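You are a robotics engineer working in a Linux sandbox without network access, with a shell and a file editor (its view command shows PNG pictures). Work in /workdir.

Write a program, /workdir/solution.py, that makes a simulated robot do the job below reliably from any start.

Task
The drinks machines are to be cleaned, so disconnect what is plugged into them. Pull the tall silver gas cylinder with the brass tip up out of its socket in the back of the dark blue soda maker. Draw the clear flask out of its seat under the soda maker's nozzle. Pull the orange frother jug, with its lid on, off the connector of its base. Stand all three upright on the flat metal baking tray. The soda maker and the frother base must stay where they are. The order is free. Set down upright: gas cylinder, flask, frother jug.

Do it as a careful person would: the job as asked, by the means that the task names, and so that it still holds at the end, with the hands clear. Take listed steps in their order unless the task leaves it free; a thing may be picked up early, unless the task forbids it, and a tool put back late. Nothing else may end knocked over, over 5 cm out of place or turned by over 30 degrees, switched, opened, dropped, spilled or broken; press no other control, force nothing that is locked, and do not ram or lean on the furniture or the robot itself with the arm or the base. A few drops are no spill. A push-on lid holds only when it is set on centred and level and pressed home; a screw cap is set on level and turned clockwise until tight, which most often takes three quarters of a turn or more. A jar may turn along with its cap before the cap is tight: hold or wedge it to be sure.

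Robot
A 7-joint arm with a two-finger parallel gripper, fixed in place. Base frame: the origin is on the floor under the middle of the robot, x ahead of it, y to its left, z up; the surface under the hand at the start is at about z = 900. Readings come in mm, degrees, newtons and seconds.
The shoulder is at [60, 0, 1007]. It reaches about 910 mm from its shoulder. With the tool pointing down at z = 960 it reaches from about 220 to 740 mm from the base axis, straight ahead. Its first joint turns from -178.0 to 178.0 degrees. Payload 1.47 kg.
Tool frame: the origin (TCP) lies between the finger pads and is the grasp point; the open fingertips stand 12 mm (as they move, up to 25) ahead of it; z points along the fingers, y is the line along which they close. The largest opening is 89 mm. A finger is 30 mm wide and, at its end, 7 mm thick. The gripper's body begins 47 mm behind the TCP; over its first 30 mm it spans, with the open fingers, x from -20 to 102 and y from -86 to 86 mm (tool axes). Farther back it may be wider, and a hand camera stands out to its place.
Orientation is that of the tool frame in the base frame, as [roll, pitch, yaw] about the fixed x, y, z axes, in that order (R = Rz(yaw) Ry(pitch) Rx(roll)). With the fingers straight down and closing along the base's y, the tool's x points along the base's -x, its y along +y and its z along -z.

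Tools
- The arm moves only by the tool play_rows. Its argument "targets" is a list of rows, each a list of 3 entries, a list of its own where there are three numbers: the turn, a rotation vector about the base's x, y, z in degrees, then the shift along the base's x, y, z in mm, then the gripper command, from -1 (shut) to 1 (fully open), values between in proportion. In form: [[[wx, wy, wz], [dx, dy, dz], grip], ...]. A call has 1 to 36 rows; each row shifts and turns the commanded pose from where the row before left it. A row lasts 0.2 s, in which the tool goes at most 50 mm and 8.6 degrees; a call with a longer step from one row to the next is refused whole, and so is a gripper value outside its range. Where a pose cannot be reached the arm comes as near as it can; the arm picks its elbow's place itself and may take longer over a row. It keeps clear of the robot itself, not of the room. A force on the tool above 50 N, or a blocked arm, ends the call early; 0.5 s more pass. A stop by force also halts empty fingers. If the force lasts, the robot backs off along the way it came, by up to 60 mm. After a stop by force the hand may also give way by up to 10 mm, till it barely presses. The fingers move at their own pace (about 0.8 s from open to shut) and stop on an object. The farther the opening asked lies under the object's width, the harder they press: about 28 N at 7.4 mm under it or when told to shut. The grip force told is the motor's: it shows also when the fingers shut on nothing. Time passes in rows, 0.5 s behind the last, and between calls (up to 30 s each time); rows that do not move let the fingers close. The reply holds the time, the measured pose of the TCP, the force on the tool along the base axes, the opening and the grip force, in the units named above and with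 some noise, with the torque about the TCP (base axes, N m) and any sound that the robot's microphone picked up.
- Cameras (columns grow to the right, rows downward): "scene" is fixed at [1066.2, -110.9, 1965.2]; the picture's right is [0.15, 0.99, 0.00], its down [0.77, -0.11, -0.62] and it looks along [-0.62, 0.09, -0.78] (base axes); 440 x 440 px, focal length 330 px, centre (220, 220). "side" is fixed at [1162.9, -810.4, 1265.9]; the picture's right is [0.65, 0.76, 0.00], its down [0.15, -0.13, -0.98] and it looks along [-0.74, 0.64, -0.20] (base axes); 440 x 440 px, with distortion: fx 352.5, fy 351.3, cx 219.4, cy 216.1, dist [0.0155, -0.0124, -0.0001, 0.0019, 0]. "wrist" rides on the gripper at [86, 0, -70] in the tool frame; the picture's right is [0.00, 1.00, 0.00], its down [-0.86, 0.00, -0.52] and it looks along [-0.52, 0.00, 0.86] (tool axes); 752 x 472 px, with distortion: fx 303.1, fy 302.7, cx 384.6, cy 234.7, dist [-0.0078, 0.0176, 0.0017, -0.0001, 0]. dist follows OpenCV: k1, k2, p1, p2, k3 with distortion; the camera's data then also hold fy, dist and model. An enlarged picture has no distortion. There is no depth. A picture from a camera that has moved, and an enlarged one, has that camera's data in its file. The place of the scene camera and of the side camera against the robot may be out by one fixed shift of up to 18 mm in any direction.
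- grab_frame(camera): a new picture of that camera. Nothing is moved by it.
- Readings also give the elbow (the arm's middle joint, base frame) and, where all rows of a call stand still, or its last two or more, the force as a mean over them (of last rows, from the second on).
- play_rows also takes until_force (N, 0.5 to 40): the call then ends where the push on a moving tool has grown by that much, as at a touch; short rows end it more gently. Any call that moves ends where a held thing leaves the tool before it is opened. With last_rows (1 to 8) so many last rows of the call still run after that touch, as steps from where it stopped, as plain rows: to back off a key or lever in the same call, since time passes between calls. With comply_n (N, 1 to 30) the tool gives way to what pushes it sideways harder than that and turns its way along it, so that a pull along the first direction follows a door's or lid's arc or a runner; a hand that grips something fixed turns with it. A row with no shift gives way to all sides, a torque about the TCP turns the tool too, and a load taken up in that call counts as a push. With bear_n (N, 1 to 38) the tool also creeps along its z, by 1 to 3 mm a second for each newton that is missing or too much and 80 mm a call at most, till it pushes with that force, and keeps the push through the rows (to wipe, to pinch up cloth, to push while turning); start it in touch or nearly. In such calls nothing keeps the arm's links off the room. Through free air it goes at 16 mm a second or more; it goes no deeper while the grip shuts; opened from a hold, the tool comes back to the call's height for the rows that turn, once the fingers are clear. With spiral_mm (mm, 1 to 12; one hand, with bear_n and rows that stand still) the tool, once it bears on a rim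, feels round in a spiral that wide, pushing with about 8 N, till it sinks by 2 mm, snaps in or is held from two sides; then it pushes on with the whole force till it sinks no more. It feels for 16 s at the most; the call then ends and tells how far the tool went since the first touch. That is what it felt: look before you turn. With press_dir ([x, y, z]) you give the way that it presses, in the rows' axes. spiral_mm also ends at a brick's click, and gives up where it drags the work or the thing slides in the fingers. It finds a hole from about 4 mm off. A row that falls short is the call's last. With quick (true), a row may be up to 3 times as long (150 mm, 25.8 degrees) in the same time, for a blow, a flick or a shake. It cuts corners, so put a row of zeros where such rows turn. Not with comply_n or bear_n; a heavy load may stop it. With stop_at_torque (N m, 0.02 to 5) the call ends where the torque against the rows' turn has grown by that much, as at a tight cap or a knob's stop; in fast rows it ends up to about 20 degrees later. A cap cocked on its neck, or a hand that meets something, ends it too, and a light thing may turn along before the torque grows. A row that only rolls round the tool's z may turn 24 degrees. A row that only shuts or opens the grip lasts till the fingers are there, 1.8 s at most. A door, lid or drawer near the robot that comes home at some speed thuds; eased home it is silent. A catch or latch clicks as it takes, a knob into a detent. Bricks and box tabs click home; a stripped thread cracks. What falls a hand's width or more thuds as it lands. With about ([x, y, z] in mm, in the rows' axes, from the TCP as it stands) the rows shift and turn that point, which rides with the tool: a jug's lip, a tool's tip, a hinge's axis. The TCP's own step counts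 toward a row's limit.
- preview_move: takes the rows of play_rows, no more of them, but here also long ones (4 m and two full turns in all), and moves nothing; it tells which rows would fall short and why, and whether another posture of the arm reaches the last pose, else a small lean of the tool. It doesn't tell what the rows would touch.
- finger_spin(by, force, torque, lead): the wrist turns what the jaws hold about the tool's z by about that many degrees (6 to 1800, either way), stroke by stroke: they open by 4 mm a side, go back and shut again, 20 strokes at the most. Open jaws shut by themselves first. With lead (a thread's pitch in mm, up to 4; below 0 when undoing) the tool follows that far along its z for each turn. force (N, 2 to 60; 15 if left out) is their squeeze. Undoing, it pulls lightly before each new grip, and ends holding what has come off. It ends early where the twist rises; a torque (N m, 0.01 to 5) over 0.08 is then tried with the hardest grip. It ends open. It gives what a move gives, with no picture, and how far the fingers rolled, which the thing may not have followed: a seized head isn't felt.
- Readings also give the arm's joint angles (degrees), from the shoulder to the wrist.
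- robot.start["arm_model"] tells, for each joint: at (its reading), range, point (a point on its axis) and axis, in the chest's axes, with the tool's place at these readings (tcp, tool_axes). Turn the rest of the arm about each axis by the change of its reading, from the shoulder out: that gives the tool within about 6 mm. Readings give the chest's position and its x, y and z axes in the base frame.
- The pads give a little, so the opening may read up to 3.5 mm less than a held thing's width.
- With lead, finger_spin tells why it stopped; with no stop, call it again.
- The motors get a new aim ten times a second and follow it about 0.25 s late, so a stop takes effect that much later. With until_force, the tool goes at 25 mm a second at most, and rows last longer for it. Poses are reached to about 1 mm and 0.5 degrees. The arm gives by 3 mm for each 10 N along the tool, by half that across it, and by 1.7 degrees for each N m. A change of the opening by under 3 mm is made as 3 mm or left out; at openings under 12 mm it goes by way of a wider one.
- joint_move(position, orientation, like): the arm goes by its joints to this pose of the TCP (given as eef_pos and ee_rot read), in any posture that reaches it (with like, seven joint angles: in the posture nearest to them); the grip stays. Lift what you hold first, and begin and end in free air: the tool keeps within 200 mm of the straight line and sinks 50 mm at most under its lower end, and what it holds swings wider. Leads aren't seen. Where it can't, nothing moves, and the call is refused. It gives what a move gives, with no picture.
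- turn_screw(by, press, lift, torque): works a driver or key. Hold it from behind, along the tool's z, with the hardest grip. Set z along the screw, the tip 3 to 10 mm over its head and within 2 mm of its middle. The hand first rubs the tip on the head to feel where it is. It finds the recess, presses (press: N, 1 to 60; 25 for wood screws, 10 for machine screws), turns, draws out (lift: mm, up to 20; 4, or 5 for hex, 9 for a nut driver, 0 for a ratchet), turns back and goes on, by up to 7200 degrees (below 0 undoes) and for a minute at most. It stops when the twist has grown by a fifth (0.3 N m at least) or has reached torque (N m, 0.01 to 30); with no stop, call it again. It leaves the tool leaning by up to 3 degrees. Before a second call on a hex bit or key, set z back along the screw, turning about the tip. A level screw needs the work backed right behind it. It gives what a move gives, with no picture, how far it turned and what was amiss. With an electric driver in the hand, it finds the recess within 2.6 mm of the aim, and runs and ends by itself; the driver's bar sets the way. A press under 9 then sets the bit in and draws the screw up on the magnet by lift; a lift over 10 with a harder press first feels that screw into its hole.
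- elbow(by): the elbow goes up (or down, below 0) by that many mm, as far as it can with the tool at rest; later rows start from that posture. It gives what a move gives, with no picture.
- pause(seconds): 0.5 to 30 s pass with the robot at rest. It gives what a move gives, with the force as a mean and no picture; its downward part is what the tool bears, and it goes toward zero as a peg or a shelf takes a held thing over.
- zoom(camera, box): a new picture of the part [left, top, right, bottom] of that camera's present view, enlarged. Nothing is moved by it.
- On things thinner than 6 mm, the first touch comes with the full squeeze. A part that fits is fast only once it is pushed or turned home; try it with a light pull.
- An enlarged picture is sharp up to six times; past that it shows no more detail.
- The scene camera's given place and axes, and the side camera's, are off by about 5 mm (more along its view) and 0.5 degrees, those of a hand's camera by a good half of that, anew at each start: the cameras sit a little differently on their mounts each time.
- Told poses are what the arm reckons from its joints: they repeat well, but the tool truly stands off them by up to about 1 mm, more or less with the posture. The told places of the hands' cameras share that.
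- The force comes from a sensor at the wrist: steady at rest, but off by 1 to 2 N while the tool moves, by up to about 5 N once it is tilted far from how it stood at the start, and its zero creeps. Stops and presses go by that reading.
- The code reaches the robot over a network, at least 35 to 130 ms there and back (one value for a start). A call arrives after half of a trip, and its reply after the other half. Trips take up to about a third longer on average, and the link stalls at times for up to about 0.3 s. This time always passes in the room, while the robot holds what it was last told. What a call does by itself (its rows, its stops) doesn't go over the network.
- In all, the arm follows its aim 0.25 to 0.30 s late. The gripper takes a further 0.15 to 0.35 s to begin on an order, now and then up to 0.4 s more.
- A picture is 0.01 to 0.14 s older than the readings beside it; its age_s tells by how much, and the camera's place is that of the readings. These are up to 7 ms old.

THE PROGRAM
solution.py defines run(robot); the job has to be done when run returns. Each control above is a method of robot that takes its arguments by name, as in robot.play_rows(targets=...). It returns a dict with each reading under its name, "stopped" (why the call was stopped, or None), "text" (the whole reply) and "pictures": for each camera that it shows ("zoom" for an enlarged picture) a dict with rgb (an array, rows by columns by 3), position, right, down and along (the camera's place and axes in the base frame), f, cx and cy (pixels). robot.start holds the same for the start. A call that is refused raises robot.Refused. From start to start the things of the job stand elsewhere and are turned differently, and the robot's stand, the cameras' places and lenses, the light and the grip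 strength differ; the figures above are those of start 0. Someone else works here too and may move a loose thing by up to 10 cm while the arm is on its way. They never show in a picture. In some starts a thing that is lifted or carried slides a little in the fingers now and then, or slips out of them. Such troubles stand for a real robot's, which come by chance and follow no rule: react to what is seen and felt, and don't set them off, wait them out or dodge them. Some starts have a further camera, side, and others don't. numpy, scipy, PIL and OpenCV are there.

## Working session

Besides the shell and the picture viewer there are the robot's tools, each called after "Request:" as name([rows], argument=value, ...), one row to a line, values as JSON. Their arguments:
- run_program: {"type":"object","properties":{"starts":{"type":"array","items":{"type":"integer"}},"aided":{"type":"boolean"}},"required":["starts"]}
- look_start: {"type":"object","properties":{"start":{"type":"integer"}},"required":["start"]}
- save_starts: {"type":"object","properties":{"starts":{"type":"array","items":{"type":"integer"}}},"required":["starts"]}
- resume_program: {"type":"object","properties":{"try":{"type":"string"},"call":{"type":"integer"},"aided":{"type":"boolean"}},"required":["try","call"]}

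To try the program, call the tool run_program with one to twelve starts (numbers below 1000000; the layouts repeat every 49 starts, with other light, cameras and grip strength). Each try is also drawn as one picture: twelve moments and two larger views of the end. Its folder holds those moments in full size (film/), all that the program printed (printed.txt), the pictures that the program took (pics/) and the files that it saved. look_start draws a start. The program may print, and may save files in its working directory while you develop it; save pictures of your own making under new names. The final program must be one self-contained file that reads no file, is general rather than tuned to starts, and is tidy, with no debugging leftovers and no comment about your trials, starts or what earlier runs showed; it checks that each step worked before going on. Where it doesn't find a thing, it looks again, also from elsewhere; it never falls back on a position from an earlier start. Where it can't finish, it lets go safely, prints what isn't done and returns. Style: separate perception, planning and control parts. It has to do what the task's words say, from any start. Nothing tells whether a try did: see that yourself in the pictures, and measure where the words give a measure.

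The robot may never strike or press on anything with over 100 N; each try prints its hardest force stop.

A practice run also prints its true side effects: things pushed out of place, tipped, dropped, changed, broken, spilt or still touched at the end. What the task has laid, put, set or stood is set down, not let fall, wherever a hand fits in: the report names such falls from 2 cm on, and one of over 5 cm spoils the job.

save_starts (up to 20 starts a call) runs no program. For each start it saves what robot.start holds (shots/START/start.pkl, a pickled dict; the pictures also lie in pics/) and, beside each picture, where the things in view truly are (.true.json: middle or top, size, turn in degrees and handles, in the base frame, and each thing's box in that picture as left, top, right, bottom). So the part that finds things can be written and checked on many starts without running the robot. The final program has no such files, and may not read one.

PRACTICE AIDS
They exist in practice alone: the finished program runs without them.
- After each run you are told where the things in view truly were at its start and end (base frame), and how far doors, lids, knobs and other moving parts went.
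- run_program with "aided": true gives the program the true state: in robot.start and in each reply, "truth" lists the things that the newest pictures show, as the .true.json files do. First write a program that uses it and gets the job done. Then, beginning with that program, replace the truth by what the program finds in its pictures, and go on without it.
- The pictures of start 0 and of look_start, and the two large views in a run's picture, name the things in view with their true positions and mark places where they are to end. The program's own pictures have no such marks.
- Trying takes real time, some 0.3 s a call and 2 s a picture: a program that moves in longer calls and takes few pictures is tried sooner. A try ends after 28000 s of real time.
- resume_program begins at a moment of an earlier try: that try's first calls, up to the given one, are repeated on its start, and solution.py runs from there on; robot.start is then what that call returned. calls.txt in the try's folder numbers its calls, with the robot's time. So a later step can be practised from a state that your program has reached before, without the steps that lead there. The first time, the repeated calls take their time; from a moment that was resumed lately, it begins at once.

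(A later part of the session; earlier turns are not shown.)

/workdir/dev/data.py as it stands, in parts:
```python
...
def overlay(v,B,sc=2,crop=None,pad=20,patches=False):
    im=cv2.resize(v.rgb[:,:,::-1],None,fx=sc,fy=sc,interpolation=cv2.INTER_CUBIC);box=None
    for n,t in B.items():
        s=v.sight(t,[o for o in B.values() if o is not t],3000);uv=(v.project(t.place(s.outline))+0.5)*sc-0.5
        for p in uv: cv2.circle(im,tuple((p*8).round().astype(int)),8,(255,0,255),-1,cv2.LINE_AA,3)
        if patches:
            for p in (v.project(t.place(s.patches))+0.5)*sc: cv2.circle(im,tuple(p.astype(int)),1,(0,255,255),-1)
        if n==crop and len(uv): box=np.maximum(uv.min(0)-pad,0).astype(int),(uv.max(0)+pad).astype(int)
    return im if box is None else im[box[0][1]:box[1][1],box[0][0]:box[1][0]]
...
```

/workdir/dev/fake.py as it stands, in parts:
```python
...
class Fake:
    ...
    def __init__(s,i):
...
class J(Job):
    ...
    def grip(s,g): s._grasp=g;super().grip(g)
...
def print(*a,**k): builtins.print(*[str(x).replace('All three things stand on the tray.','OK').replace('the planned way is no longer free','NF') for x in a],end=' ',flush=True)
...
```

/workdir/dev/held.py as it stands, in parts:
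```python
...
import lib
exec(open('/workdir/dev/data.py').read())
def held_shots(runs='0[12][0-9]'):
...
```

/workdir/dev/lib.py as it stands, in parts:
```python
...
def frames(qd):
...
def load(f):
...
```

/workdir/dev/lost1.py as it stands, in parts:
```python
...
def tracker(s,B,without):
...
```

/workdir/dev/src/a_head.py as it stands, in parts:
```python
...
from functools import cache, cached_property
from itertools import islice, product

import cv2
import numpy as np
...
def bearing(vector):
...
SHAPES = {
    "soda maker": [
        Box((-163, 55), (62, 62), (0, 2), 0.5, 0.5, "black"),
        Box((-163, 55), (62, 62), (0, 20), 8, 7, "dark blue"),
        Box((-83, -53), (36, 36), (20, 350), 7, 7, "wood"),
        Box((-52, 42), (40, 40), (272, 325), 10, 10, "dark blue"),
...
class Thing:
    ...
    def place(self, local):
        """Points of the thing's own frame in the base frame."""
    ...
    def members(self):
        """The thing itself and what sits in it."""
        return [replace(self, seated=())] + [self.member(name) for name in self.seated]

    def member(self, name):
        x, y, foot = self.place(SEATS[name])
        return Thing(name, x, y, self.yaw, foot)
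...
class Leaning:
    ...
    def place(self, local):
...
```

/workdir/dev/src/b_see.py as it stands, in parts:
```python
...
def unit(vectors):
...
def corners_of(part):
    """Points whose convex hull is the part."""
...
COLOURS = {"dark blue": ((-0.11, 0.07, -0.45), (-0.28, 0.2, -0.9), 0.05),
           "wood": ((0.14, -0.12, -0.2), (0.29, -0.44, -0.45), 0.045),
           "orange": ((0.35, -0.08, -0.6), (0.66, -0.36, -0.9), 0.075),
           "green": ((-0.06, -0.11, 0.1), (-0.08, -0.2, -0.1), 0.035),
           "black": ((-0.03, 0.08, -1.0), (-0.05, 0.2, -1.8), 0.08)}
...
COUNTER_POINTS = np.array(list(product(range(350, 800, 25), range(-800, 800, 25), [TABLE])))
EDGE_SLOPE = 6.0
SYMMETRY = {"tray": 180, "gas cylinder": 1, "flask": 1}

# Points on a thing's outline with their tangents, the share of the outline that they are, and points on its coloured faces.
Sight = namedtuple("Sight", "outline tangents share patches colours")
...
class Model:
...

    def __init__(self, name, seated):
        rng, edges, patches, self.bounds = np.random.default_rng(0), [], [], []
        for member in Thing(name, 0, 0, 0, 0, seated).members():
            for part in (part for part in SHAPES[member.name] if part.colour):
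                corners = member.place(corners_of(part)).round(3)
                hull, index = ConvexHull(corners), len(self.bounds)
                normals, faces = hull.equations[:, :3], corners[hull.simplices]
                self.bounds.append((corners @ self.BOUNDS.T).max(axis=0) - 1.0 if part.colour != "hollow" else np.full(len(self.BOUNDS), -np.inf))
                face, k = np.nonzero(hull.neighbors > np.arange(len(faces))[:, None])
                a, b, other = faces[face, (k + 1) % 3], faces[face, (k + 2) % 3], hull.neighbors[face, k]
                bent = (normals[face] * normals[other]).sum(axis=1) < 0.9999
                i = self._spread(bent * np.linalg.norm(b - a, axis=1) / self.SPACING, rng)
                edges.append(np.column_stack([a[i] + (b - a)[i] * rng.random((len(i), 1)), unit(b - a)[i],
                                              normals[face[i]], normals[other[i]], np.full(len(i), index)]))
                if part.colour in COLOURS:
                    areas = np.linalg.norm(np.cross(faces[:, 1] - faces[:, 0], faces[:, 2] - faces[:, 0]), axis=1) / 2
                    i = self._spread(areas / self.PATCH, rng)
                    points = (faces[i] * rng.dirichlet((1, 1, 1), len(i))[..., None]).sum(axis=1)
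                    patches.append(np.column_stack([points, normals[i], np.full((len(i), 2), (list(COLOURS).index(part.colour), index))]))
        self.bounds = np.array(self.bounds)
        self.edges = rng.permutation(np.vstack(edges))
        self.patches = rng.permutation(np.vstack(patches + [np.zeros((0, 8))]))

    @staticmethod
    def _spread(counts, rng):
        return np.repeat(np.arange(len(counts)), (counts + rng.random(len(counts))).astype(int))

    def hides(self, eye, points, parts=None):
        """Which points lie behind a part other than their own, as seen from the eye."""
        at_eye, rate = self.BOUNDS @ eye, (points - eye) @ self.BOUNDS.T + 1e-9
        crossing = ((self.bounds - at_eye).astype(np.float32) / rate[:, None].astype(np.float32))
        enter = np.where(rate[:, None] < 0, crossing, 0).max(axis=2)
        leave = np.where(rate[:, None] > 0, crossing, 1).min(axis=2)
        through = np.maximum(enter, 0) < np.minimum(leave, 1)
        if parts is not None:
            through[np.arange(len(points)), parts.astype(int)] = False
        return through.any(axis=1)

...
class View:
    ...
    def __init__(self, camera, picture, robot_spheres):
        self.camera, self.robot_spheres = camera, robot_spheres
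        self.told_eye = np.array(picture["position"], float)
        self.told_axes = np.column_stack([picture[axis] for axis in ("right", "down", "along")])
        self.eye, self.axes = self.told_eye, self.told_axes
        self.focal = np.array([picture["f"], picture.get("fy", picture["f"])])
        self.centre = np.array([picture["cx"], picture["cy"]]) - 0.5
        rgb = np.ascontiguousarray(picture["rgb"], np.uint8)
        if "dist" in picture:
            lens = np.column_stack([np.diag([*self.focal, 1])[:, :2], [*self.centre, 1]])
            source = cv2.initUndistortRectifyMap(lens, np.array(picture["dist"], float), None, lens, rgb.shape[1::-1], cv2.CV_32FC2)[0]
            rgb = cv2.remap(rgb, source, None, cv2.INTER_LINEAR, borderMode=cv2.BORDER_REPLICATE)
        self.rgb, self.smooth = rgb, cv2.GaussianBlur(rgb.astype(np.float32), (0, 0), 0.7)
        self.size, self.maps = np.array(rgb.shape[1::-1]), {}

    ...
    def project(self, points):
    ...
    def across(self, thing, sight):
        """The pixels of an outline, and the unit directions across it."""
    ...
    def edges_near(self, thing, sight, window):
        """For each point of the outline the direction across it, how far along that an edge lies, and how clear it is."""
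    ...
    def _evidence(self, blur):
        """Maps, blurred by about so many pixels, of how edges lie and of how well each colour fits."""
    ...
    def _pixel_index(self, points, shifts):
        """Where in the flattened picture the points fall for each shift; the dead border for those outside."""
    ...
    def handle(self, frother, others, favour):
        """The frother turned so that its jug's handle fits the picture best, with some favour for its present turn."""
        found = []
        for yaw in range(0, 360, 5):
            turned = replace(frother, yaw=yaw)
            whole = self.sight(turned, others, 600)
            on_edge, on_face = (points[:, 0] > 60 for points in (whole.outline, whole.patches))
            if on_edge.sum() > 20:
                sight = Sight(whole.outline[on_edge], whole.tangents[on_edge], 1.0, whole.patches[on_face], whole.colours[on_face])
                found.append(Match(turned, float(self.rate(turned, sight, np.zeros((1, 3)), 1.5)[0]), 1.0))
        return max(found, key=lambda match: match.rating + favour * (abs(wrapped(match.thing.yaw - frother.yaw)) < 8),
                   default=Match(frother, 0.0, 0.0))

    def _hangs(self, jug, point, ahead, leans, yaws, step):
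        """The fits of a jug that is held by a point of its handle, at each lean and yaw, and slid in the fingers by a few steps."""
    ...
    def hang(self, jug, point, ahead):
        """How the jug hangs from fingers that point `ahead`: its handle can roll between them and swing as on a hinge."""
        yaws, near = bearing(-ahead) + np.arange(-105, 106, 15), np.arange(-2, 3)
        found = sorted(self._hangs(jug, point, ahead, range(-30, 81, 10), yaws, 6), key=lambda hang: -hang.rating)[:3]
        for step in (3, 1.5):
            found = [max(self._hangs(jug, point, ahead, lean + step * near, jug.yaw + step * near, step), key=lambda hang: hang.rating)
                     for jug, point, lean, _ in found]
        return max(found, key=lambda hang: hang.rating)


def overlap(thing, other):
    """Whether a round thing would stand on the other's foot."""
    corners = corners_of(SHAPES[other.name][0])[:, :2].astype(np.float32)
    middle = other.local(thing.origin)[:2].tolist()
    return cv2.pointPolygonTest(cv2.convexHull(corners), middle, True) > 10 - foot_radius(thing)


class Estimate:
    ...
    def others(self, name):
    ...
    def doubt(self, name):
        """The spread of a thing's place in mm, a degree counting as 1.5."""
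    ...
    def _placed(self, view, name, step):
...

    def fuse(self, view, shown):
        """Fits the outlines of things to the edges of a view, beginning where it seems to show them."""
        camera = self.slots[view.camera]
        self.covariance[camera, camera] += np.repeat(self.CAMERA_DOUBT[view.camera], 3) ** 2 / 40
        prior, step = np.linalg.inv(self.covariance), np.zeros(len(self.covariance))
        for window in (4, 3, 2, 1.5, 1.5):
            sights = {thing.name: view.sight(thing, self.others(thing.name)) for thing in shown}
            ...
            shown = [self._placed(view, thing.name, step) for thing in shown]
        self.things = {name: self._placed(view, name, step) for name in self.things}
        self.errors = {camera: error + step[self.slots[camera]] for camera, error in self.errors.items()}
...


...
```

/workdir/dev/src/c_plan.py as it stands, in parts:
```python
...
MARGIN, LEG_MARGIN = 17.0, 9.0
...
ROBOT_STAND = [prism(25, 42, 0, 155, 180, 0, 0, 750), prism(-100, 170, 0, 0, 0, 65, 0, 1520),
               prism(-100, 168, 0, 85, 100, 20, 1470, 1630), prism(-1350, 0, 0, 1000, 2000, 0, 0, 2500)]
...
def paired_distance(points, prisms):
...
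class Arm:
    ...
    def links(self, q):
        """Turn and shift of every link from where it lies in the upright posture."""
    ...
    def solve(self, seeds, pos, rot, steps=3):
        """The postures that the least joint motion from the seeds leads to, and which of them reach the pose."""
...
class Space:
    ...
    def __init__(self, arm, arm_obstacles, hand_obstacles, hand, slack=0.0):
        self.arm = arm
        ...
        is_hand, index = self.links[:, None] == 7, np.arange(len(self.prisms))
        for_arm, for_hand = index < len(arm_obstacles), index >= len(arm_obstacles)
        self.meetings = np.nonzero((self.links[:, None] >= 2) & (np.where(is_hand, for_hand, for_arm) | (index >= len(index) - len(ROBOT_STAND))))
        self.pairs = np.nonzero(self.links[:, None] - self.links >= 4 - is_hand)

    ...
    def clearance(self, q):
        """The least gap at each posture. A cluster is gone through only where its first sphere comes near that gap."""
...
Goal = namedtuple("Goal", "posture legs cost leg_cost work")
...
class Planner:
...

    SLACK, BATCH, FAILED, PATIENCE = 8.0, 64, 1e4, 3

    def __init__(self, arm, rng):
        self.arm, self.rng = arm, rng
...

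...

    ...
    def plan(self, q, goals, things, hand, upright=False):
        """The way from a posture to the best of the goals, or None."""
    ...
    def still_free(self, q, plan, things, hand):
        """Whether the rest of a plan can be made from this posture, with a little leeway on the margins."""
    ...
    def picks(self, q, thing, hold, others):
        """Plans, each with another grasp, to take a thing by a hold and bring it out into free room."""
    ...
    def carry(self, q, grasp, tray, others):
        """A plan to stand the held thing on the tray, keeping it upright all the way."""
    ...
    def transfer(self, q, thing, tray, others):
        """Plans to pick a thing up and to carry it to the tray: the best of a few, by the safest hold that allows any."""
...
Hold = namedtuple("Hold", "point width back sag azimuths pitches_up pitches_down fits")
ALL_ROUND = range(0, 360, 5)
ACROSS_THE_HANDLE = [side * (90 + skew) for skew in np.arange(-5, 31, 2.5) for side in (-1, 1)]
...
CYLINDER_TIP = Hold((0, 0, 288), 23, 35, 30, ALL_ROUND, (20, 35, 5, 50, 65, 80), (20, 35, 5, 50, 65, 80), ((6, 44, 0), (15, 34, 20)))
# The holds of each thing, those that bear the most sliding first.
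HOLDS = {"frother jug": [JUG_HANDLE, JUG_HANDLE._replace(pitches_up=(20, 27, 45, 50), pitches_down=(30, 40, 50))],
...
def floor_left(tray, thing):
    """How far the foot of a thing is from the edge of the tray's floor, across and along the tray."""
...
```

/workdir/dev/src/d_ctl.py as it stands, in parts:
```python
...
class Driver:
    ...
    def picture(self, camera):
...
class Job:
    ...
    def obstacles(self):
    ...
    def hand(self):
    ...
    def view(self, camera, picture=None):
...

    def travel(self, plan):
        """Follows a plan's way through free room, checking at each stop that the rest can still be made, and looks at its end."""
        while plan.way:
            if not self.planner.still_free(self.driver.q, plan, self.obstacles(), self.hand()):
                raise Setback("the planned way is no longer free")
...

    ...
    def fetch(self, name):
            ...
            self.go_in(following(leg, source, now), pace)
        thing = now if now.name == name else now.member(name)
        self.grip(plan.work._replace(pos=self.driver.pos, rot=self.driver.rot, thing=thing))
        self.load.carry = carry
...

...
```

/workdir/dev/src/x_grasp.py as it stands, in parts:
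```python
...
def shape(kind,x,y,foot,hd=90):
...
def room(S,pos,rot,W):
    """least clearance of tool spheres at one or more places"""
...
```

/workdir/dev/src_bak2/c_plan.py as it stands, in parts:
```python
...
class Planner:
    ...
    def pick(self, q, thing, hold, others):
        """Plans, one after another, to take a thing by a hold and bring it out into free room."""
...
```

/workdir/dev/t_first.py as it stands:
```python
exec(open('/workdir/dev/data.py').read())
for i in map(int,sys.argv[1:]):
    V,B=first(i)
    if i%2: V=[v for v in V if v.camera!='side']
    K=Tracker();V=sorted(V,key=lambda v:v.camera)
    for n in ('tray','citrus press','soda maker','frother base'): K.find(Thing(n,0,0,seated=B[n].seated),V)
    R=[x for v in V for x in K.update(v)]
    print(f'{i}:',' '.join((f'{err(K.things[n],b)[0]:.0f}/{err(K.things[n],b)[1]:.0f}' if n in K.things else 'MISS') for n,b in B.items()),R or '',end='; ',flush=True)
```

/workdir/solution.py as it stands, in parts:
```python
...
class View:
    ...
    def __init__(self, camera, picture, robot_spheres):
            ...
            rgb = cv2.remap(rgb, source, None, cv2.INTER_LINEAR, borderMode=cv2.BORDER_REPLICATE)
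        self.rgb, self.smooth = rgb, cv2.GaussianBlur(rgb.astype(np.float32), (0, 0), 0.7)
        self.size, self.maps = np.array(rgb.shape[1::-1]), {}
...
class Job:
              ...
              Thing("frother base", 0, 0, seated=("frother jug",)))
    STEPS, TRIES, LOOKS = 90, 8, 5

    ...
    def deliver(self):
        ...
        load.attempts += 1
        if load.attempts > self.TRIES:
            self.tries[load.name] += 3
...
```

View /workdir/dev/m1.png

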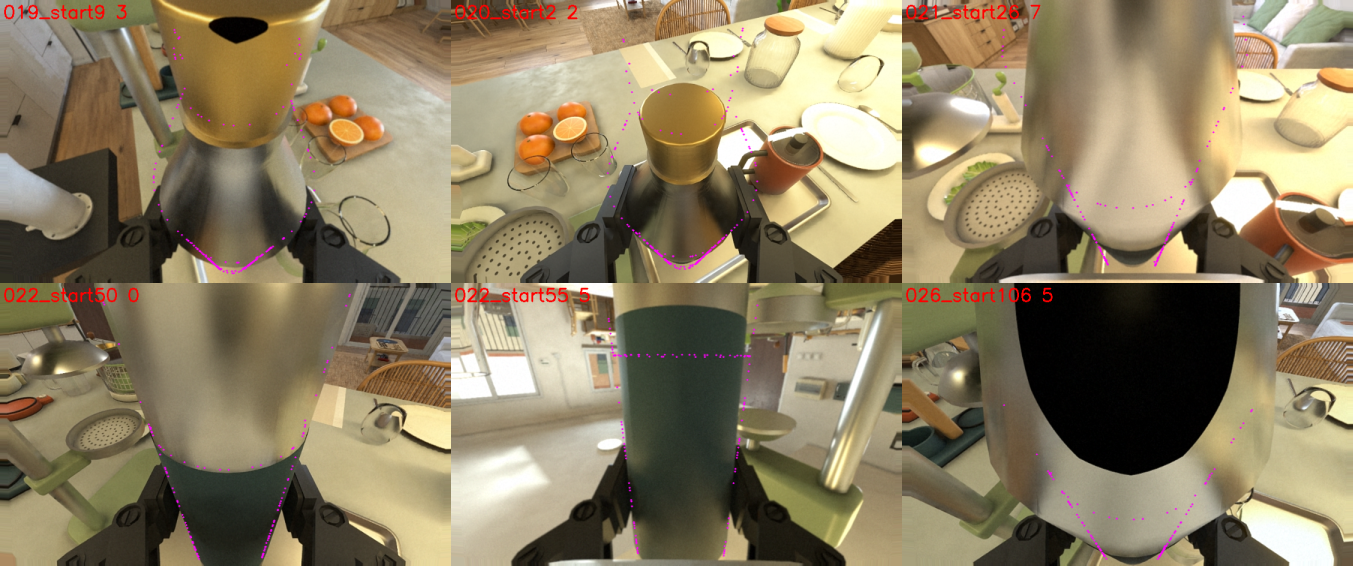

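```bash
cd /workdir && python3 - <<'E'
def sub(f,a,b,n=1):
    s=open(f).read();assert s.count(a)==n,(f,a,s.count(a));open(f,'w').write(s.replace(a,b))
H,S,P,C=(f'dev/src/{x}.py' for x in ('a_head','b_see','c_plan','d_ctl'))
sub(S,'self.rgb, self.smooth = rgb, cv2.GaussianBlur(','self.smooth = cv2.GaussianBlur(')
sub('dev/data.py','cv2.resize(v.rgb[:,:,::-1]','cv2.resize(v.smooth.astype(np.uint8)[:,:,::-1]')
sub(C,'STEPS, TRIES, LOOKS = 90, 8, 5','STEPS, TRIES, DELIVERIES, LOOKS = 100, 8, 14, 5')
sub(C,'if load.attempts > self.TRIES:','if load.attempts > self.DELIVERIES:')
E
cat dev/build.py; python3 dev/build.py a_head b_see c_plan d_ctl; wc -l solution.py; awk 'length>130 {print FILENAME":"FNR": "length}' dev/src/{a_head,b_see,c_plan,d_ctl}.py | wc -l; awk 'length>130 {print substr(FILENAME,9,1) FNR": "$0}' dev/src/{a_head,b_see,c_plan,d_ctl}.py
python3 - <<'E'
import ast,re,collections
s=open('/workdir/solution.py').read();t=ast.parse(s);words=collections.Counter(re.findall(r'[A-Za-z_]\w*',s))
names=set()
for n in ast.walk(t):
    if isinstance(n,(ast.FunctionDef,ast.ClassDef)): names.add(n.name)
    if isinstance(n,ast.alias): names.add(n.asname or n.name)
    if isinstance(n,ast.Name) and isinstance(n.ctx,ast.Store): names.add(n.id)
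    if isinstance(n,ast.Attribute) and isinstance(n.ctx,ast.Store): names.add(n.attr)
print('once:',[n for n in names if words[n]<2])
for f in ast.walk(t):
    if isinstance(f,ast.FunctionDef):
        st={n.id for n in ast.walk(f) if isinstance(n,ast.Name) and isinstance(n.ctx,ast.Store)}|{a.arg for a in f.args.args}
        ld={n.id for n in ast.walk(f) if isinstance(n,ast.Name) and isinstance(n.ctx,ast.Load)}
        if st-ld-{'_','self'}: print(f.name,st-ld-{'_','self'})
E
```

```text
import sys
parts=sys.argv[1:]
open('/workdir/solution.py','w').write('\n\n'.join(open(f'/workdir/dev/src/{p}.py').read() for p in parts))
1840 solution.py
34
b60:                 self.bounds.append((corners @ self.BOUNDS.T).max(axis=0) - 1.0 if part.colour != "hollow" else np.full(len(self.BOUNDS), -np.inf))
b71:                     patches.append(np.column_stack([points, normals[i], np.full((len(i), 2), (list(COLOURS).index(part.colour), index))]))
b118:             source = cv2.initUndistortRectifyMap(lens, np.array(picture["dist"], float), None, lens, rgb.shape[1::-1], cv2.CV_32FC2)[0]
b206:         x, y, depth = ((points - self.eye) @ self.axes).T.astype(np.float32)[:, None] + (shifts @ self.axes).T.astype(np.float32)[..., None]
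b213:         edges, colours = self._evidence(blur * self.focal[0] / np.linalg.norm(thing.place(sight.outline) - self.eye, axis=1).mean())
b258:                 sight = Sight(whole.outline[on_edge], whole.tangents[on_edge], 1.0, whole.patches[on_face], whole.colours[on_face])
b264:         """The fits of a jug that is held by a point of its handle, at each lean and yaw, and slid in the fingers by a few steps."""
b280:             found = [max(self._hangs(jug, point, ahead, lean + step * near, jug.yaw + step * near, step), key=lambda hang: hang.rating)
b322:         return np.clip(4 + 2.5 * np.sqrt(self.doubt(name) ** 2 + variance[:3].sum() + per_degree ** 2 * variance[3:].sum()), 6, 48)
b336:             edges = {thing.name: view.edges_near(thing, sights[thing.name], window) for thing in shown if len(sights[thing.name].outline)}
b342:                     fits = np.array([(view.project(self._placed(view, name, trial).place(sights[name].outline)) * normals).sum(axis=1) for trial in trials])
c49:                 pieces = [((a[0], b[0]), (a[1], b[1]), part.radius, (min(a[2], b[2]) - part.radius, max(a[2], b[2]) + part.radius))
c145:         frames[0], frames[1:] = np.eye(4), np.eye(4) + np.sin(angle) * self.twists[:, None] + (1 - np.cos(angle)) * self.twists2[:, None]
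c163:         return np.concatenate([spin[..., ahead] * lever[..., behind] - spin[..., behind] * lever[..., ahead], spin * self.LEVER], axis=2)
c241:         self.meetings = np.nonzero((self.links[:, None] >= 2) & (np.where(is_hand, for_hand, for_arm) | (index >= len(index) - len(ROBOT_STAND))))
c262:         np.minimum.at(room, i, (paired_distance(centres[i, cluster[k]], self.prisms[obstacle[k], None]) - radii[cluster[k]]).min(axis=1))
c264:         gaps = np.linalg.norm(centres[i, a[k], :, None] - centres[i, b[k], None], axis=3) - radii[a[k], :, None] - radii[b[k], None]
c460: # One half of a visit: the hand with its load (at the work, and in free room), the things about, and the move that takes it off the work.
c536:         return [Goal(posture, np.zeros((0, 7)), poses[i][2] + 2 * max(0, 70 - free), 0, None) for posture, i, free in zip(q, which, room)]
c553:         way = np.where(rng.random(count) < 0.4, bearing(-rot[:, :, 2]) + rng.normal(0, 25, count), inward + rng.uniform(-150, 150, count))
c594:             ways += rng.normal(0, [[30, 30, 0, 0, 0, 12, 0], [30, 30, 20, 0, 0, 10, 0]], ways.shape) * rng.random((self.BATCH, 2, 1))
c605:         order = {i: works[i].cost + 6 * max(0, 40 - room[which == i].max()) + self.variety * self.rng.uniform(0, 30) for i in set(which)}
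c659:             pairs = [(pick, carry) for pick in islice(self.picks(q, thing, hold, others), 3) if (carry := self.carry(pick.end, pick.work, tray, others))]
c677: JUG_HANDLE = Hold((81.5, 0, 78), 12, 42, 30, ACROSS_THE_HANDLE, (34, 32, 36, 40), (), ((0, 24, 0), (4, 26, 45), (8, 28, 100), (13, 28, 180)))
c681: CYLINDER_TIP = Hold((0, 0, 288), 23, 35, 30, ALL_ROUND, (20, 35, 5, 50, 65, 80), (20, 35, 5, 50, 65, 80), ((6, 44, 0), (15, 34, 20)))
c696:              for camera_up, pitches in ((True, hold.pitches_up), (False, hold.pitches_down)) for rank, pitch in enumerate(pitches)]
c745: # The socket rail that the frother is plugged into, and room for what stands behind and beside the machines, from the frother base.
c775:     """Places on the tray with their costs. It is filled from its far end, which is kept for the jug as that needs the most room."""
c782:         yield spot, np.linalg.norm(local - slot) + sum(3 * max(0, 135 - np.linalg.norm(other.origin - spot)) for other in standing)
d253:         wanted = MARGIN - 5 + 2 * max((self.tracker.doubt(name) for name in ("citrus press", "soda maker") if name in self.tracker.things), default=10)
d260:         """Notes it when the fingers have shut on nothing: near its place the load is taken to be back there, else it is sought."""
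d277:         plans = self.planner.transfer(self.driver.q, source if source.name == name else source.member(name), self.tracker.things["tray"], others)
d360:             self.load.grasp = grasp._replace(pos=driver.pos, rot=driver.rot, hold=grasp.hold._replace(point=point), thing=jug, lean=lean)
d371:         if not plan or not self.planner.still_free(self.driver.q, plan, self.obstacles(), self.hand()) or floor_left(tray, plan.work.thing).min() < 12:
once: []
fuse {'repeat'}
```

```bash
cd /workdir && cp -r dev/src dev/src_bak6 && (OMP_NUM_THREADS=1 python3 dev/t_first.py 0 1 > /tmp/before_first.txt & OMP_NUM_THREADS=1 python3 dev/fake.py 3 > /tmp/before_fake.txt; wait) && python3 - <<'E'
def sub(f,a,b,n=1):
    s=open(f).read();assert s.count(a)==n,(f,a,s.count(a));open(f,'w').write(s.replace(a,b))
def between(f,a,b,new):
    s=open(f).read();i=s.index(a);j=s.index(b,i);open(f,'w').write(s[:i]+new+s[j:])
H,S,P,C=(f'dev/src/{x}.py' for x in ('a_head','b_see','c_plan','d_ctl'))
between(S,'    def __init__(self, name, seated):','    def hides(','''    def __init__(self, name, seated):
        self.rng, edges, patches, bounds = np.random.default_rng(0), [], [np.zeros((0, 8))], []
        for member in Thing(name, 0, 0, 0, 0, seated).members():
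            for part in (part for part in SHAPES[member.name] if part.colour):
                corners = member.place(corners_of(part)).round(3)
                hull, index = ConvexHull(corners), len(bounds)
                bounds.append((corners @ self.BOUNDS.T).max(axis=0) - (np.inf if part.colour == "hollow" else 1.0))
                edges.append(self._on_edges(hull, index))
                if part.colour in COLOURS:
                    patches.append(self._on_faces(hull, list(COLOURS).index(part.colour), index))
        self.bounds = np.array(bounds)
        self.edges, self.patches = (self.rng.permutation(np.vstack(rows)) for rows in (edges, patches))

    def _spread(self, counts):
        return np.repeat(np.arange(len(counts)), (counts + self.rng.random(len(counts))).astype(int))

    def _on_edges(self, hull, part):
        """Rows of a point, the edge's direction, the normals of the two faces that meet there, and the part's number."""
        normals, faces = hull.equations[:, :3], hull.points[hull.simplices]
        face, k = np.nonzero(hull.neighbors > np.arange(len(faces))[:, None])
        a, b, other = faces[face, (k + 1) % 3], faces[face, (k + 2) % 3], hull.neighbors[face, k]
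        bent = (normals[face] * normals[other]).sum(axis=1) < 0.9999
        i = self._spread(bent * np.linalg.norm(b - a, axis=1) / self.SPACING)
        points = a[i] + (b - a)[i] * self.rng.random((len(i), 1))
        return np.column_stack([points, unit(b - a)[i], normals[face[i]], normals[other[i]], np.full(len(i), part)])

    def _on_faces(self, hull, colour, part):
        """Rows of a point, its face's normal, the colour's number and the part's."""
        faces = hull.points[hull.simplices]
        areas = np.linalg.norm(np.cross(faces[:, 1] - faces[:, 0], faces[:, 2] - faces[:, 0]), axis=1) / 2
        i = self._spread(areas / self.PATCH)
        points = (faces[i] * self.rng.dirichlet((1, 1, 1), len(i))[..., None]).sum(axis=1)
        return np.column_stack([points, hull.equations[i, :3], np.full((len(i), 2), (colour, part))])

''')
sub(S,'''        if "dist" in picture:
            lens = np.column_stack([np.diag([*self.focal, 1])[:, :2], [*self.centre, 1]])
            source = cv2.initUndistortRectifyMap(lens, np.array(picture["dist"], float), None, lens, rgb.shape[1::-1], cv2.CV_32FC2)[0]
''','''        if "dist" in picture:
            lens = np.column_stack([np.diag([*self.focal, 1])[:, :2], [*self.centre, 1]])
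            distortion = np.array(picture["dist"], float)
            source = cv2.initUndistortRectifyMap(lens, distortion, None, lens, rgb.shape[1::-1], cv2.CV_32FC2)[0]
''')
sub(S,'''        x, y, depth = ((points - self.eye) @ self.axes).T.astype(np.float32)[:, None] + (shifts @ self.axes).T.astype(np.float32)[..., None]
''','''        points, shifts = ((vectors @ self.axes).T.astype(np.float32) for vectors in (points - self.eye, shifts))
        x, y, depth = points[:, None] + shifts[..., None]
''')
sub(S,'''        edges, colours = self._evidence(blur * self.focal[0] / np.linalg.norm(thing.place(sight.outline) - self.eye, axis=1).mean())
        x, y = self.across(thing, sight)[1].T.astype(np.float32)
        index = self._pixel_index(thing.place(sight.outline), shifts)
''','''        outline = thing.place(sight.outline)
        edges, colours = self._evidence(blur * self.focal[0] / np.linalg.norm(outline - self.eye, axis=1).mean())
        x, y = self.across(thing, sight)[1].T.astype(np.float32)
        index = self._pixel_index(outline, shifts)
''')
sub(S,'''            on_edge, on_face = (points[:, 0] > 60 for points in (whole.outline, whole.patches))
            if on_edge.sum() > 20:
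                sight = Sight(whole.outline[on_edge], whole.tangents[on_edge], 1.0, whole.patches[on_face], whole.colours[on_face])
''','''            edge, face = (points[:, 0] > HANDLE_BEGINS for points in (whole.outline, whole.patches))
            if edge.sum() > 20:
                sight = Sight(whole.outline[edge], whole.tangents[edge], 1.0, whole.patches[face], whole.colours[face])
''')
sub(S,'''EDGE_SLOPE = 6.0
''','''EDGE_SLOPE = 6.0
HANDLE_BEGINS = 60.0
''')
sub(S,'"""The fits of a jug that is held by a point of its handle, at each lean and yaw, and slid in the fingers by a few steps."""','"""The fits of a jug held by a point of its handle, at each lean and yaw, and slid in the fingers by a few steps."""')
between(S,'        yaws, near = bearing(-ahead)','\n\ndef overlap(','''        yaws, near, by_rating = bearing(-ahead) + np.arange(-105, 106, 15), np.arange(-2, 3), attrgetter("rating")
        found = sorted(self._hangs(jug, point, ahead, range(-30, 81, 10), yaws, 6), key=by_rating)[-3:]
        for step in (3, 1.5):
            found = [max(self._hangs(jug, point, ahead, lean + step * near, jug.yaw + step * near, step), key=by_rating)
                     for jug, point, lean, _ in found]
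        return max(found, key=by_rating)
''')
sub(H,'from itertools import islice, product\n','from itertools import islice, product\nfrom operator import attrgetter\n')
sub(S,'''        return np.clip(4 + 2.5 * np.sqrt(self.doubt(name) ** 2 + variance[:3].sum() + per_degree ** 2 * variance[3:].sum()), 6, 48)
''','''        spread = np.sqrt(self.doubt(name) ** 2 + variance[:3].sum() + per_degree ** 2 * variance[3:].sum())
        return np.clip(4 + 2.5 * spread, 6, 48)
''')
between(S,'    def fuse(self, view, shown):','        self.things = {name: self._placed','''    def _equations(self, view, name, sight, edges, step, window):
        """The slots that a thing's edges in a view tell about, and what they add to the normal equations there."""
        (normals, places, clear), used = edges, np.r_[self.slots[view.camera], self.slots[name]]
        nudged = step + 0.1 * np.vstack([np.eye(len(step))[used], 0 * step])
        fits = np.array([(view.project(self._placed(view, name, nudge).place(sight.outline)) * normals).sum(axis=1)
                         for nudge in nudged])
        slopes, miss = (fits[:-1] - fits[-1]) / 0.1, places - fits[-1]
        scale = view.focal[0] / np.linalg.norm(self.things[name].place(sight.outline) - view.eye, axis=1)
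        noise = 0.5 ** 2 + (0.6 * scale) ** 2
        trust = 1 / (1 + miss ** 2 / (noise + (window / 3) ** 2)) if step.any() else 1
        weighted = slopes * clear * trust / noise * self.INDEPENDENT * sight.share / len(miss)
        return used, weighted @ slopes.T, weighted @ (miss + step[used] @ slopes)

    def fuse(self, view, shown):
        """Fits the outlines of things to the edges of a view, beginning where it seems to show them."""
        camera = self.slots[view.camera]
        self.covariance[camera, camera] += np.repeat(self.CAMERA_DOUBT[view.camera], 3) ** 2 / 40
        prior, step = np.linalg.inv(self.covariance), np.zeros(len(self.covariance))
        for window in (4, 3, 2, 1.5, 1.5):
            sights = [(thing, view.sight(thing, self.others(thing.name))) for thing in shown]
            seen = [(thing.name, sight, view.edges_near(thing, sight, window)) for thing, sight in sights if len(sight.outline)]
            for _ in range(4):
                information, pull = prior.copy(), np.zeros(len(step))
                for name, sight, edges in seen:
                    used, more_information, more_pull = self._equations(view, name, sight, edges, step, window)
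                    information[np.ix_(used, used)] += more_information
                    pull[used] += more_pull
                step = np.linalg.solve(information, pull)
            shown = [self._placed(view, thing.name, step) for thing in shown]
''')
sub(P,'''                pieces = [((a[0], b[0]), (a[1], b[1]), part.radius, (min(a[2], b[2]) - part.radius, max(a[2], b[2]) + part.radius))
                          for a, b in zip(ends, ends[1:])]''','''                pieces = [(u, v, part.radius, (min(z) - part.radius, max(z) + part.radius))
                          for u, v, z in map(zip, ends, ends[1:])]''')
sub(P,'''        frames[0], frames[1:] = np.eye(4), np.eye(4) + np.sin(angle) * self.twists[:, None] + (1 - np.cos(angle)) * self.twists2[:, None]
''','''        frames[0] = np.eye(4)
        frames[1:] = np.eye(4) + np.sin(angle) * self.twists[:, None] + (1 - np.cos(angle)) * self.twists2[:, None]
''')
sub(P,'''        return np.concatenate([spin[..., ahead] * lever[..., behind] - spin[..., behind] * lever[..., ahead], spin * self.LEVER], axis=2)
''','''        swing = spin[..., ahead] * lever[..., behind] - spin[..., behind] * lever[..., ahead]
        return np.concatenate([swing, spin * self.LEVER], axis=2)
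''')
sub(P,'''        for_arm, for_hand = index < len(arm_obstacles), index >= len(arm_obstacles)
        self.meetings = np.nonzero((self.links[:, None] >= 2) & (np.where(is_hand, for_hand, for_arm) | (index >= len(index) - len(ROBOT_STAND))))
''','''        for_hand, for_all = index >= len(arm_obstacles), index >= len(index) - len(ROBOT_STAND)
        self.meetings = np.nonzero((self.links[:, None] >= 2) & ((is_hand == for_hand) | for_all))
''')
sub(P,'''        np.minimum.at(room, i, (paired_distance(centres[i, cluster[k]], self.prisms[obstacle[k], None]) - radii[cluster[k]]).min(axis=1))
''','''        gaps = paired_distance(centres[i, cluster[k]], self.prisms[obstacle[k], None]) - radii[cluster[k]]
        np.minimum.at(room, i, gaps.min(axis=1))
''')
sub(P,'''        gaps = np.linalg.norm(centres[i, a[k], :, None] - centres[i, b[k], None], axis=3) - radii[a[k], :, None] - radii[b[k], None]
''','''        a, b = a[k], b[k]
        gaps = np.linalg.norm(centres[i, a, :, None] - centres[i, b, None], axis=3) - radii[a, :, None] - radii[b, None]
''')
sub(P,'# One half of a visit: the hand with its load (at the work, and in free room), the things about, and the move that takes it off the work.','# One half of a visit: the hand with its load (at the work, and in free room), the things about, and its first move off the work.')
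sub(P,'''        return [Goal(posture, np.zeros((0, 7)), poses[i][2] + 2 * max(0, 70 - free), 0, None) for posture, i, free in zip(q, which, room)]''','''        return [Goal(posture, np.zeros((0, 7)), poses[i][2] + 2 * max(0, 70 - free), 0, None)
                for posture, i, free in zip(q, which, room)]''')
sub(P,'''        way = np.where(rng.random(count) < 0.4, bearing(-rot[:, :, 2]) + rng.normal(0, 25, count), inward + rng.uniform(-150, 150, count))
''','''        backward = rng.random(count) < 0.4
        way = np.where(backward, bearing(-rot[:, :, 2]) + rng.normal(0, 25, count), inward + rng.uniform(-150, 150, count))
''')
sub(P,'''            ways += rng.normal(0, [[30, 30, 0, 0, 0, 12, 0], [30, 30, 20, 0, 0, 10, 0]], ways.shape) * rng.random((self.BATCH, 2, 1))''','''            ways += rng.normal(0, self.WAY_SPREAD, ways.shape) * rng.random((self.BATCH, 2, 1))''')
sub(P,'''    SLACK, BATCH, FAILED, PATIENCE = 8.0, 64, 1e4, 3
''','''    SLACK, BATCH, FAILED, PATIENCE = 8.0, 64, 1e4, 3
    WAY_SPREAD = ((30, 30, 0, 0, 0, 12, 0), (30, 30, 20, 0, 0, 10, 0))
''')
sub(P,'''self.variety * self.rng.uniform(0, 30) for i in set(which)}''','''self.variety * self.rng.uniform(0, 30)
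                 for i in set(which)}''')
sub(P,'''            pairs = [(pick, carry) for pick in islice(self.picks(q, thing, hold, others), 3) if (carry := self.carry(pick.end, pick.work, tray, others))]''','''            pairs = [(pick, carry) for pick in islice(self.picks(q, thing, hold, others), 3)
                     if (carry := self.carry(pick.end, pick.work, tray, others))]''')
between(P,'JUG_HANDLE = Hold(','# The holds of each thing','''JUG_HANDLE = Hold((81.5, 0, 78), width=12, back=42, sag=30, azimuths=ACROSS_THE_HANDLE,
                  pitches_up=(34, 32, 36, 40), pitches_down=(), fits=((0, 24, 0), (4, 26, 45), (8, 28, 100), (13, 28, 180)))
FLASK_BODY = Hold((0, 0, 100), width=79, back=40, sag=55, azimuths=ALL_ROUND,
                  pitches_up=(10, 14, 5), pitches_down=(20, 15), fits=((4, 88.5, 0), (8, 88.5, 20)))
FLASK_NECK = Hold((0, 0, 203), width=42, back=32, sag=25, azimuths=ALL_ROUND,
                  pitches_up=(0, 5, -5, 10), pitches_down=(5, 15, 22), fits=((7, 62, 0), (13, 54, 20)))
CYLINDER_BODY = Hold((0, 0, 150), width=60, back=40, sag=105, azimuths=ALL_ROUND,
                     pitches_up=(15, 8, 22, 0, -10), pitches_down=(20, 10, 0, 30), fits=((4, 76, 0), (9, 70, 20)))
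CYLINDER_TIP = Hold((0, 0, 288), width=23, back=35, sag=30, azimuths=ALL_ROUND,
                    pitches_up=(20, 35, 5, 50, 65, 80), pitches_down=(20, 35, 5, 50, 65, 80), fits=((6, 44, 0), (15, 34, 20)))
''')
sub(P,'''(False, hold.pitches_down)) for rank, pitch in enumerate(pitches)]''','''(False, hold.pitches_down))
             for rank, pitch in enumerate(pitches)]''')
sub(P,'# The socket rail that the frother is plugged into, and room for what stands behind and beside the machines, from the frother base.','# From the frother base: the socket rail that it is plugged into, and room for what stands behind and beside the machines.')
sub(P,'"""Places on the tray with their costs. It is filled from its far end, which is kept for the jug as that needs the most room."""','"""Places on the tray with their costs. It is filled from its far end, which is kept for the bulky jug."""')
sub(P,'''        yield spot, np.linalg.norm(local - slot) + sum(3 * max(0, 135 - np.linalg.norm(other.origin - spot)) for other in standing)''','''        crowding = sum(3 * max(0, 135 - np.linalg.norm(other.origin - spot)) for other in standing)
        yield spot, np.linalg.norm(local - slot) + crowding''')
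sub(C,'''        wanted = MARGIN - 5 + 2 * max((self.tracker.doubt(name) for name in ("citrus press", "soda maker") if name in self.tracker.things), default=10)
        if space.clearance(self.driver.q)[0] < min(wanted, 35):''','''        doubts = [self.tracker.doubt(name) for name in ("citrus press", "soda maker") if name in self.tracker.things]
        if space.clearance(self.driver.q)[0] < min(MARGIN - 5 + 2 * max(doubts, default=10), 35):''')
sub(C,'"""Notes it when the fingers have shut on nothing: near its place the load is taken to be back there, else it is sought."""','"""Notes it when the fingers have shut on nothing: over its place the load is back there, else it is sought."""')
sub(C,'''        plans = self.planner.transfer(self.driver.q, source if source.name == name else source.member(name), self.tracker.things["tray"], others)''','''        plans = self.planner.transfer(self.driver.q, source.member(name), self.tracker.things["tray"], others)''')
sub(C,'''        thing = now if now.name == name else now.member(name)
        self.grip(plan.work._replace(pos=self.driver.pos, rot=self.driver.rot, thing=thing))''','''        self.grip(plan.work._replace(pos=self.driver.pos, rot=self.driver.rot, thing=now.member(name)))''')
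sub(H,'''        return [replace(self, seated=())] + [self.member(name) for name in self.seated]

    def member(self, name):
''','''        return [self.member(name) for name in (self.name, *self.seated)]

    def member(self, name):
        if name == self.name:
            return replace(self, seated=())
''')
sub(C,'''            self.load.grasp = grasp._replace(pos=driver.pos, rot=driver.rot, hold=grasp.hold._replace(point=point), thing=jug, lean=lean)''','''            hold = grasp.hold._replace(point=point)
            self.load.grasp = grasp._replace(pos=driver.pos, rot=driver.rot, hold=hold, thing=jug, lean=lean)''')
sub(C,'''        if not plan or not self.planner.still_free(self.driver.q, plan, self.obstacles(), self.hand()) or floor_left(tray, plan.work.thing).min() < 12:''','''        if not plan or not self.still_free(plan) or floor_left(tray, plan.work.thing).min() < 12:''')
sub(C,'''            if not self.planner.still_free(self.driver.q, plan, self.obstacles(), self.hand()):''','''            if not self.still_free(plan):''')
sub(C,'''    def travel(self, plan):''','''    def still_free(self, plan):
        return self.planner.still_free(self.driver.q, plan, self.obstacles(), self.hand())

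    def travel(self, plan):''')
E
(OMP_NUM_THREADS=1 python3 dev/t_first.py 0 1 > /tmp/after_first.txt & OMP_NUM_THREADS=1 python3 dev/fake.py 3 > /tmp/after_fake.txt; wait); tail -n 3 /tmp/{before,after}_{first,fake}.txt | cut -c1-500; awk 'length>130 {print substr(FILENAME,9,1) FNR": "$0}' dev/src/{a_head,b_see,c_plan,d_ctl}.py
```

```text
==> /tmp/before_first.txt <==
0: 0/-0 1/28 2/-0 2/-0 ; 1: 3/-0 5/-1 4/-0 3/0 ; 
==> /tmp/before_fake.txt <==
 3 <515+359> 
==> /tmp/after_first.txt <==
0: 0/-0 1/28 2/-0 2/-0 ; 1: 3/-0 5/-1 4/-0 3/0 ; 
==> /tmp/after_fake.txt <==
 3 <515+359> Traceback (most recent call last):
  File "/workdir/dev/fake.py", line 84, in <module>
    print(f'{i:2d}');J(Fake(i)).run();builtins.print()
                     ~~~~~~~~~~~~~~^^
  File "<string>", line 101, in run
  File "<string>", line 115, in step
  File "/workdir/dev/fake.py", line 61, in deliver
    L=s.load;r=s.driver.robot;t=time.time();super().deliver();w=L.grasp
                                            ~~~~~~~~~~~~~~~^^
  File "<string>", line 377, in deliver
  File "<string>", line 355, in check_hang
  File "<string>", line 57, in picture
AttributeError: 'Fake' object has no attribute 'grab_frame'
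Traceback (most recent call last):
  File "/workdir/dev/fake.py", line 84, in <module>
    print(f'{i:2d}');J(Fake(i)).run();builtins.print()
                     ~~~~~~~~~~~~~~^^
  File "<string>", line 101, in run
  File "<string>", line 115, in step
  File "/workdir/dev/fake.py", line 61, in deliver
    L=s.load;r=s.driver.robot;t=time.time();super().deliver();w=L.grasp
                                            ~~~~~~~~~~~~~~~^^
  File "<string>", line 380, in deliver
  File "<string>", line 357, in check_hang
  File "<string>", line 57, in picture
AttributeError: 'Fake' object has no attribute 'grab_frame'
```

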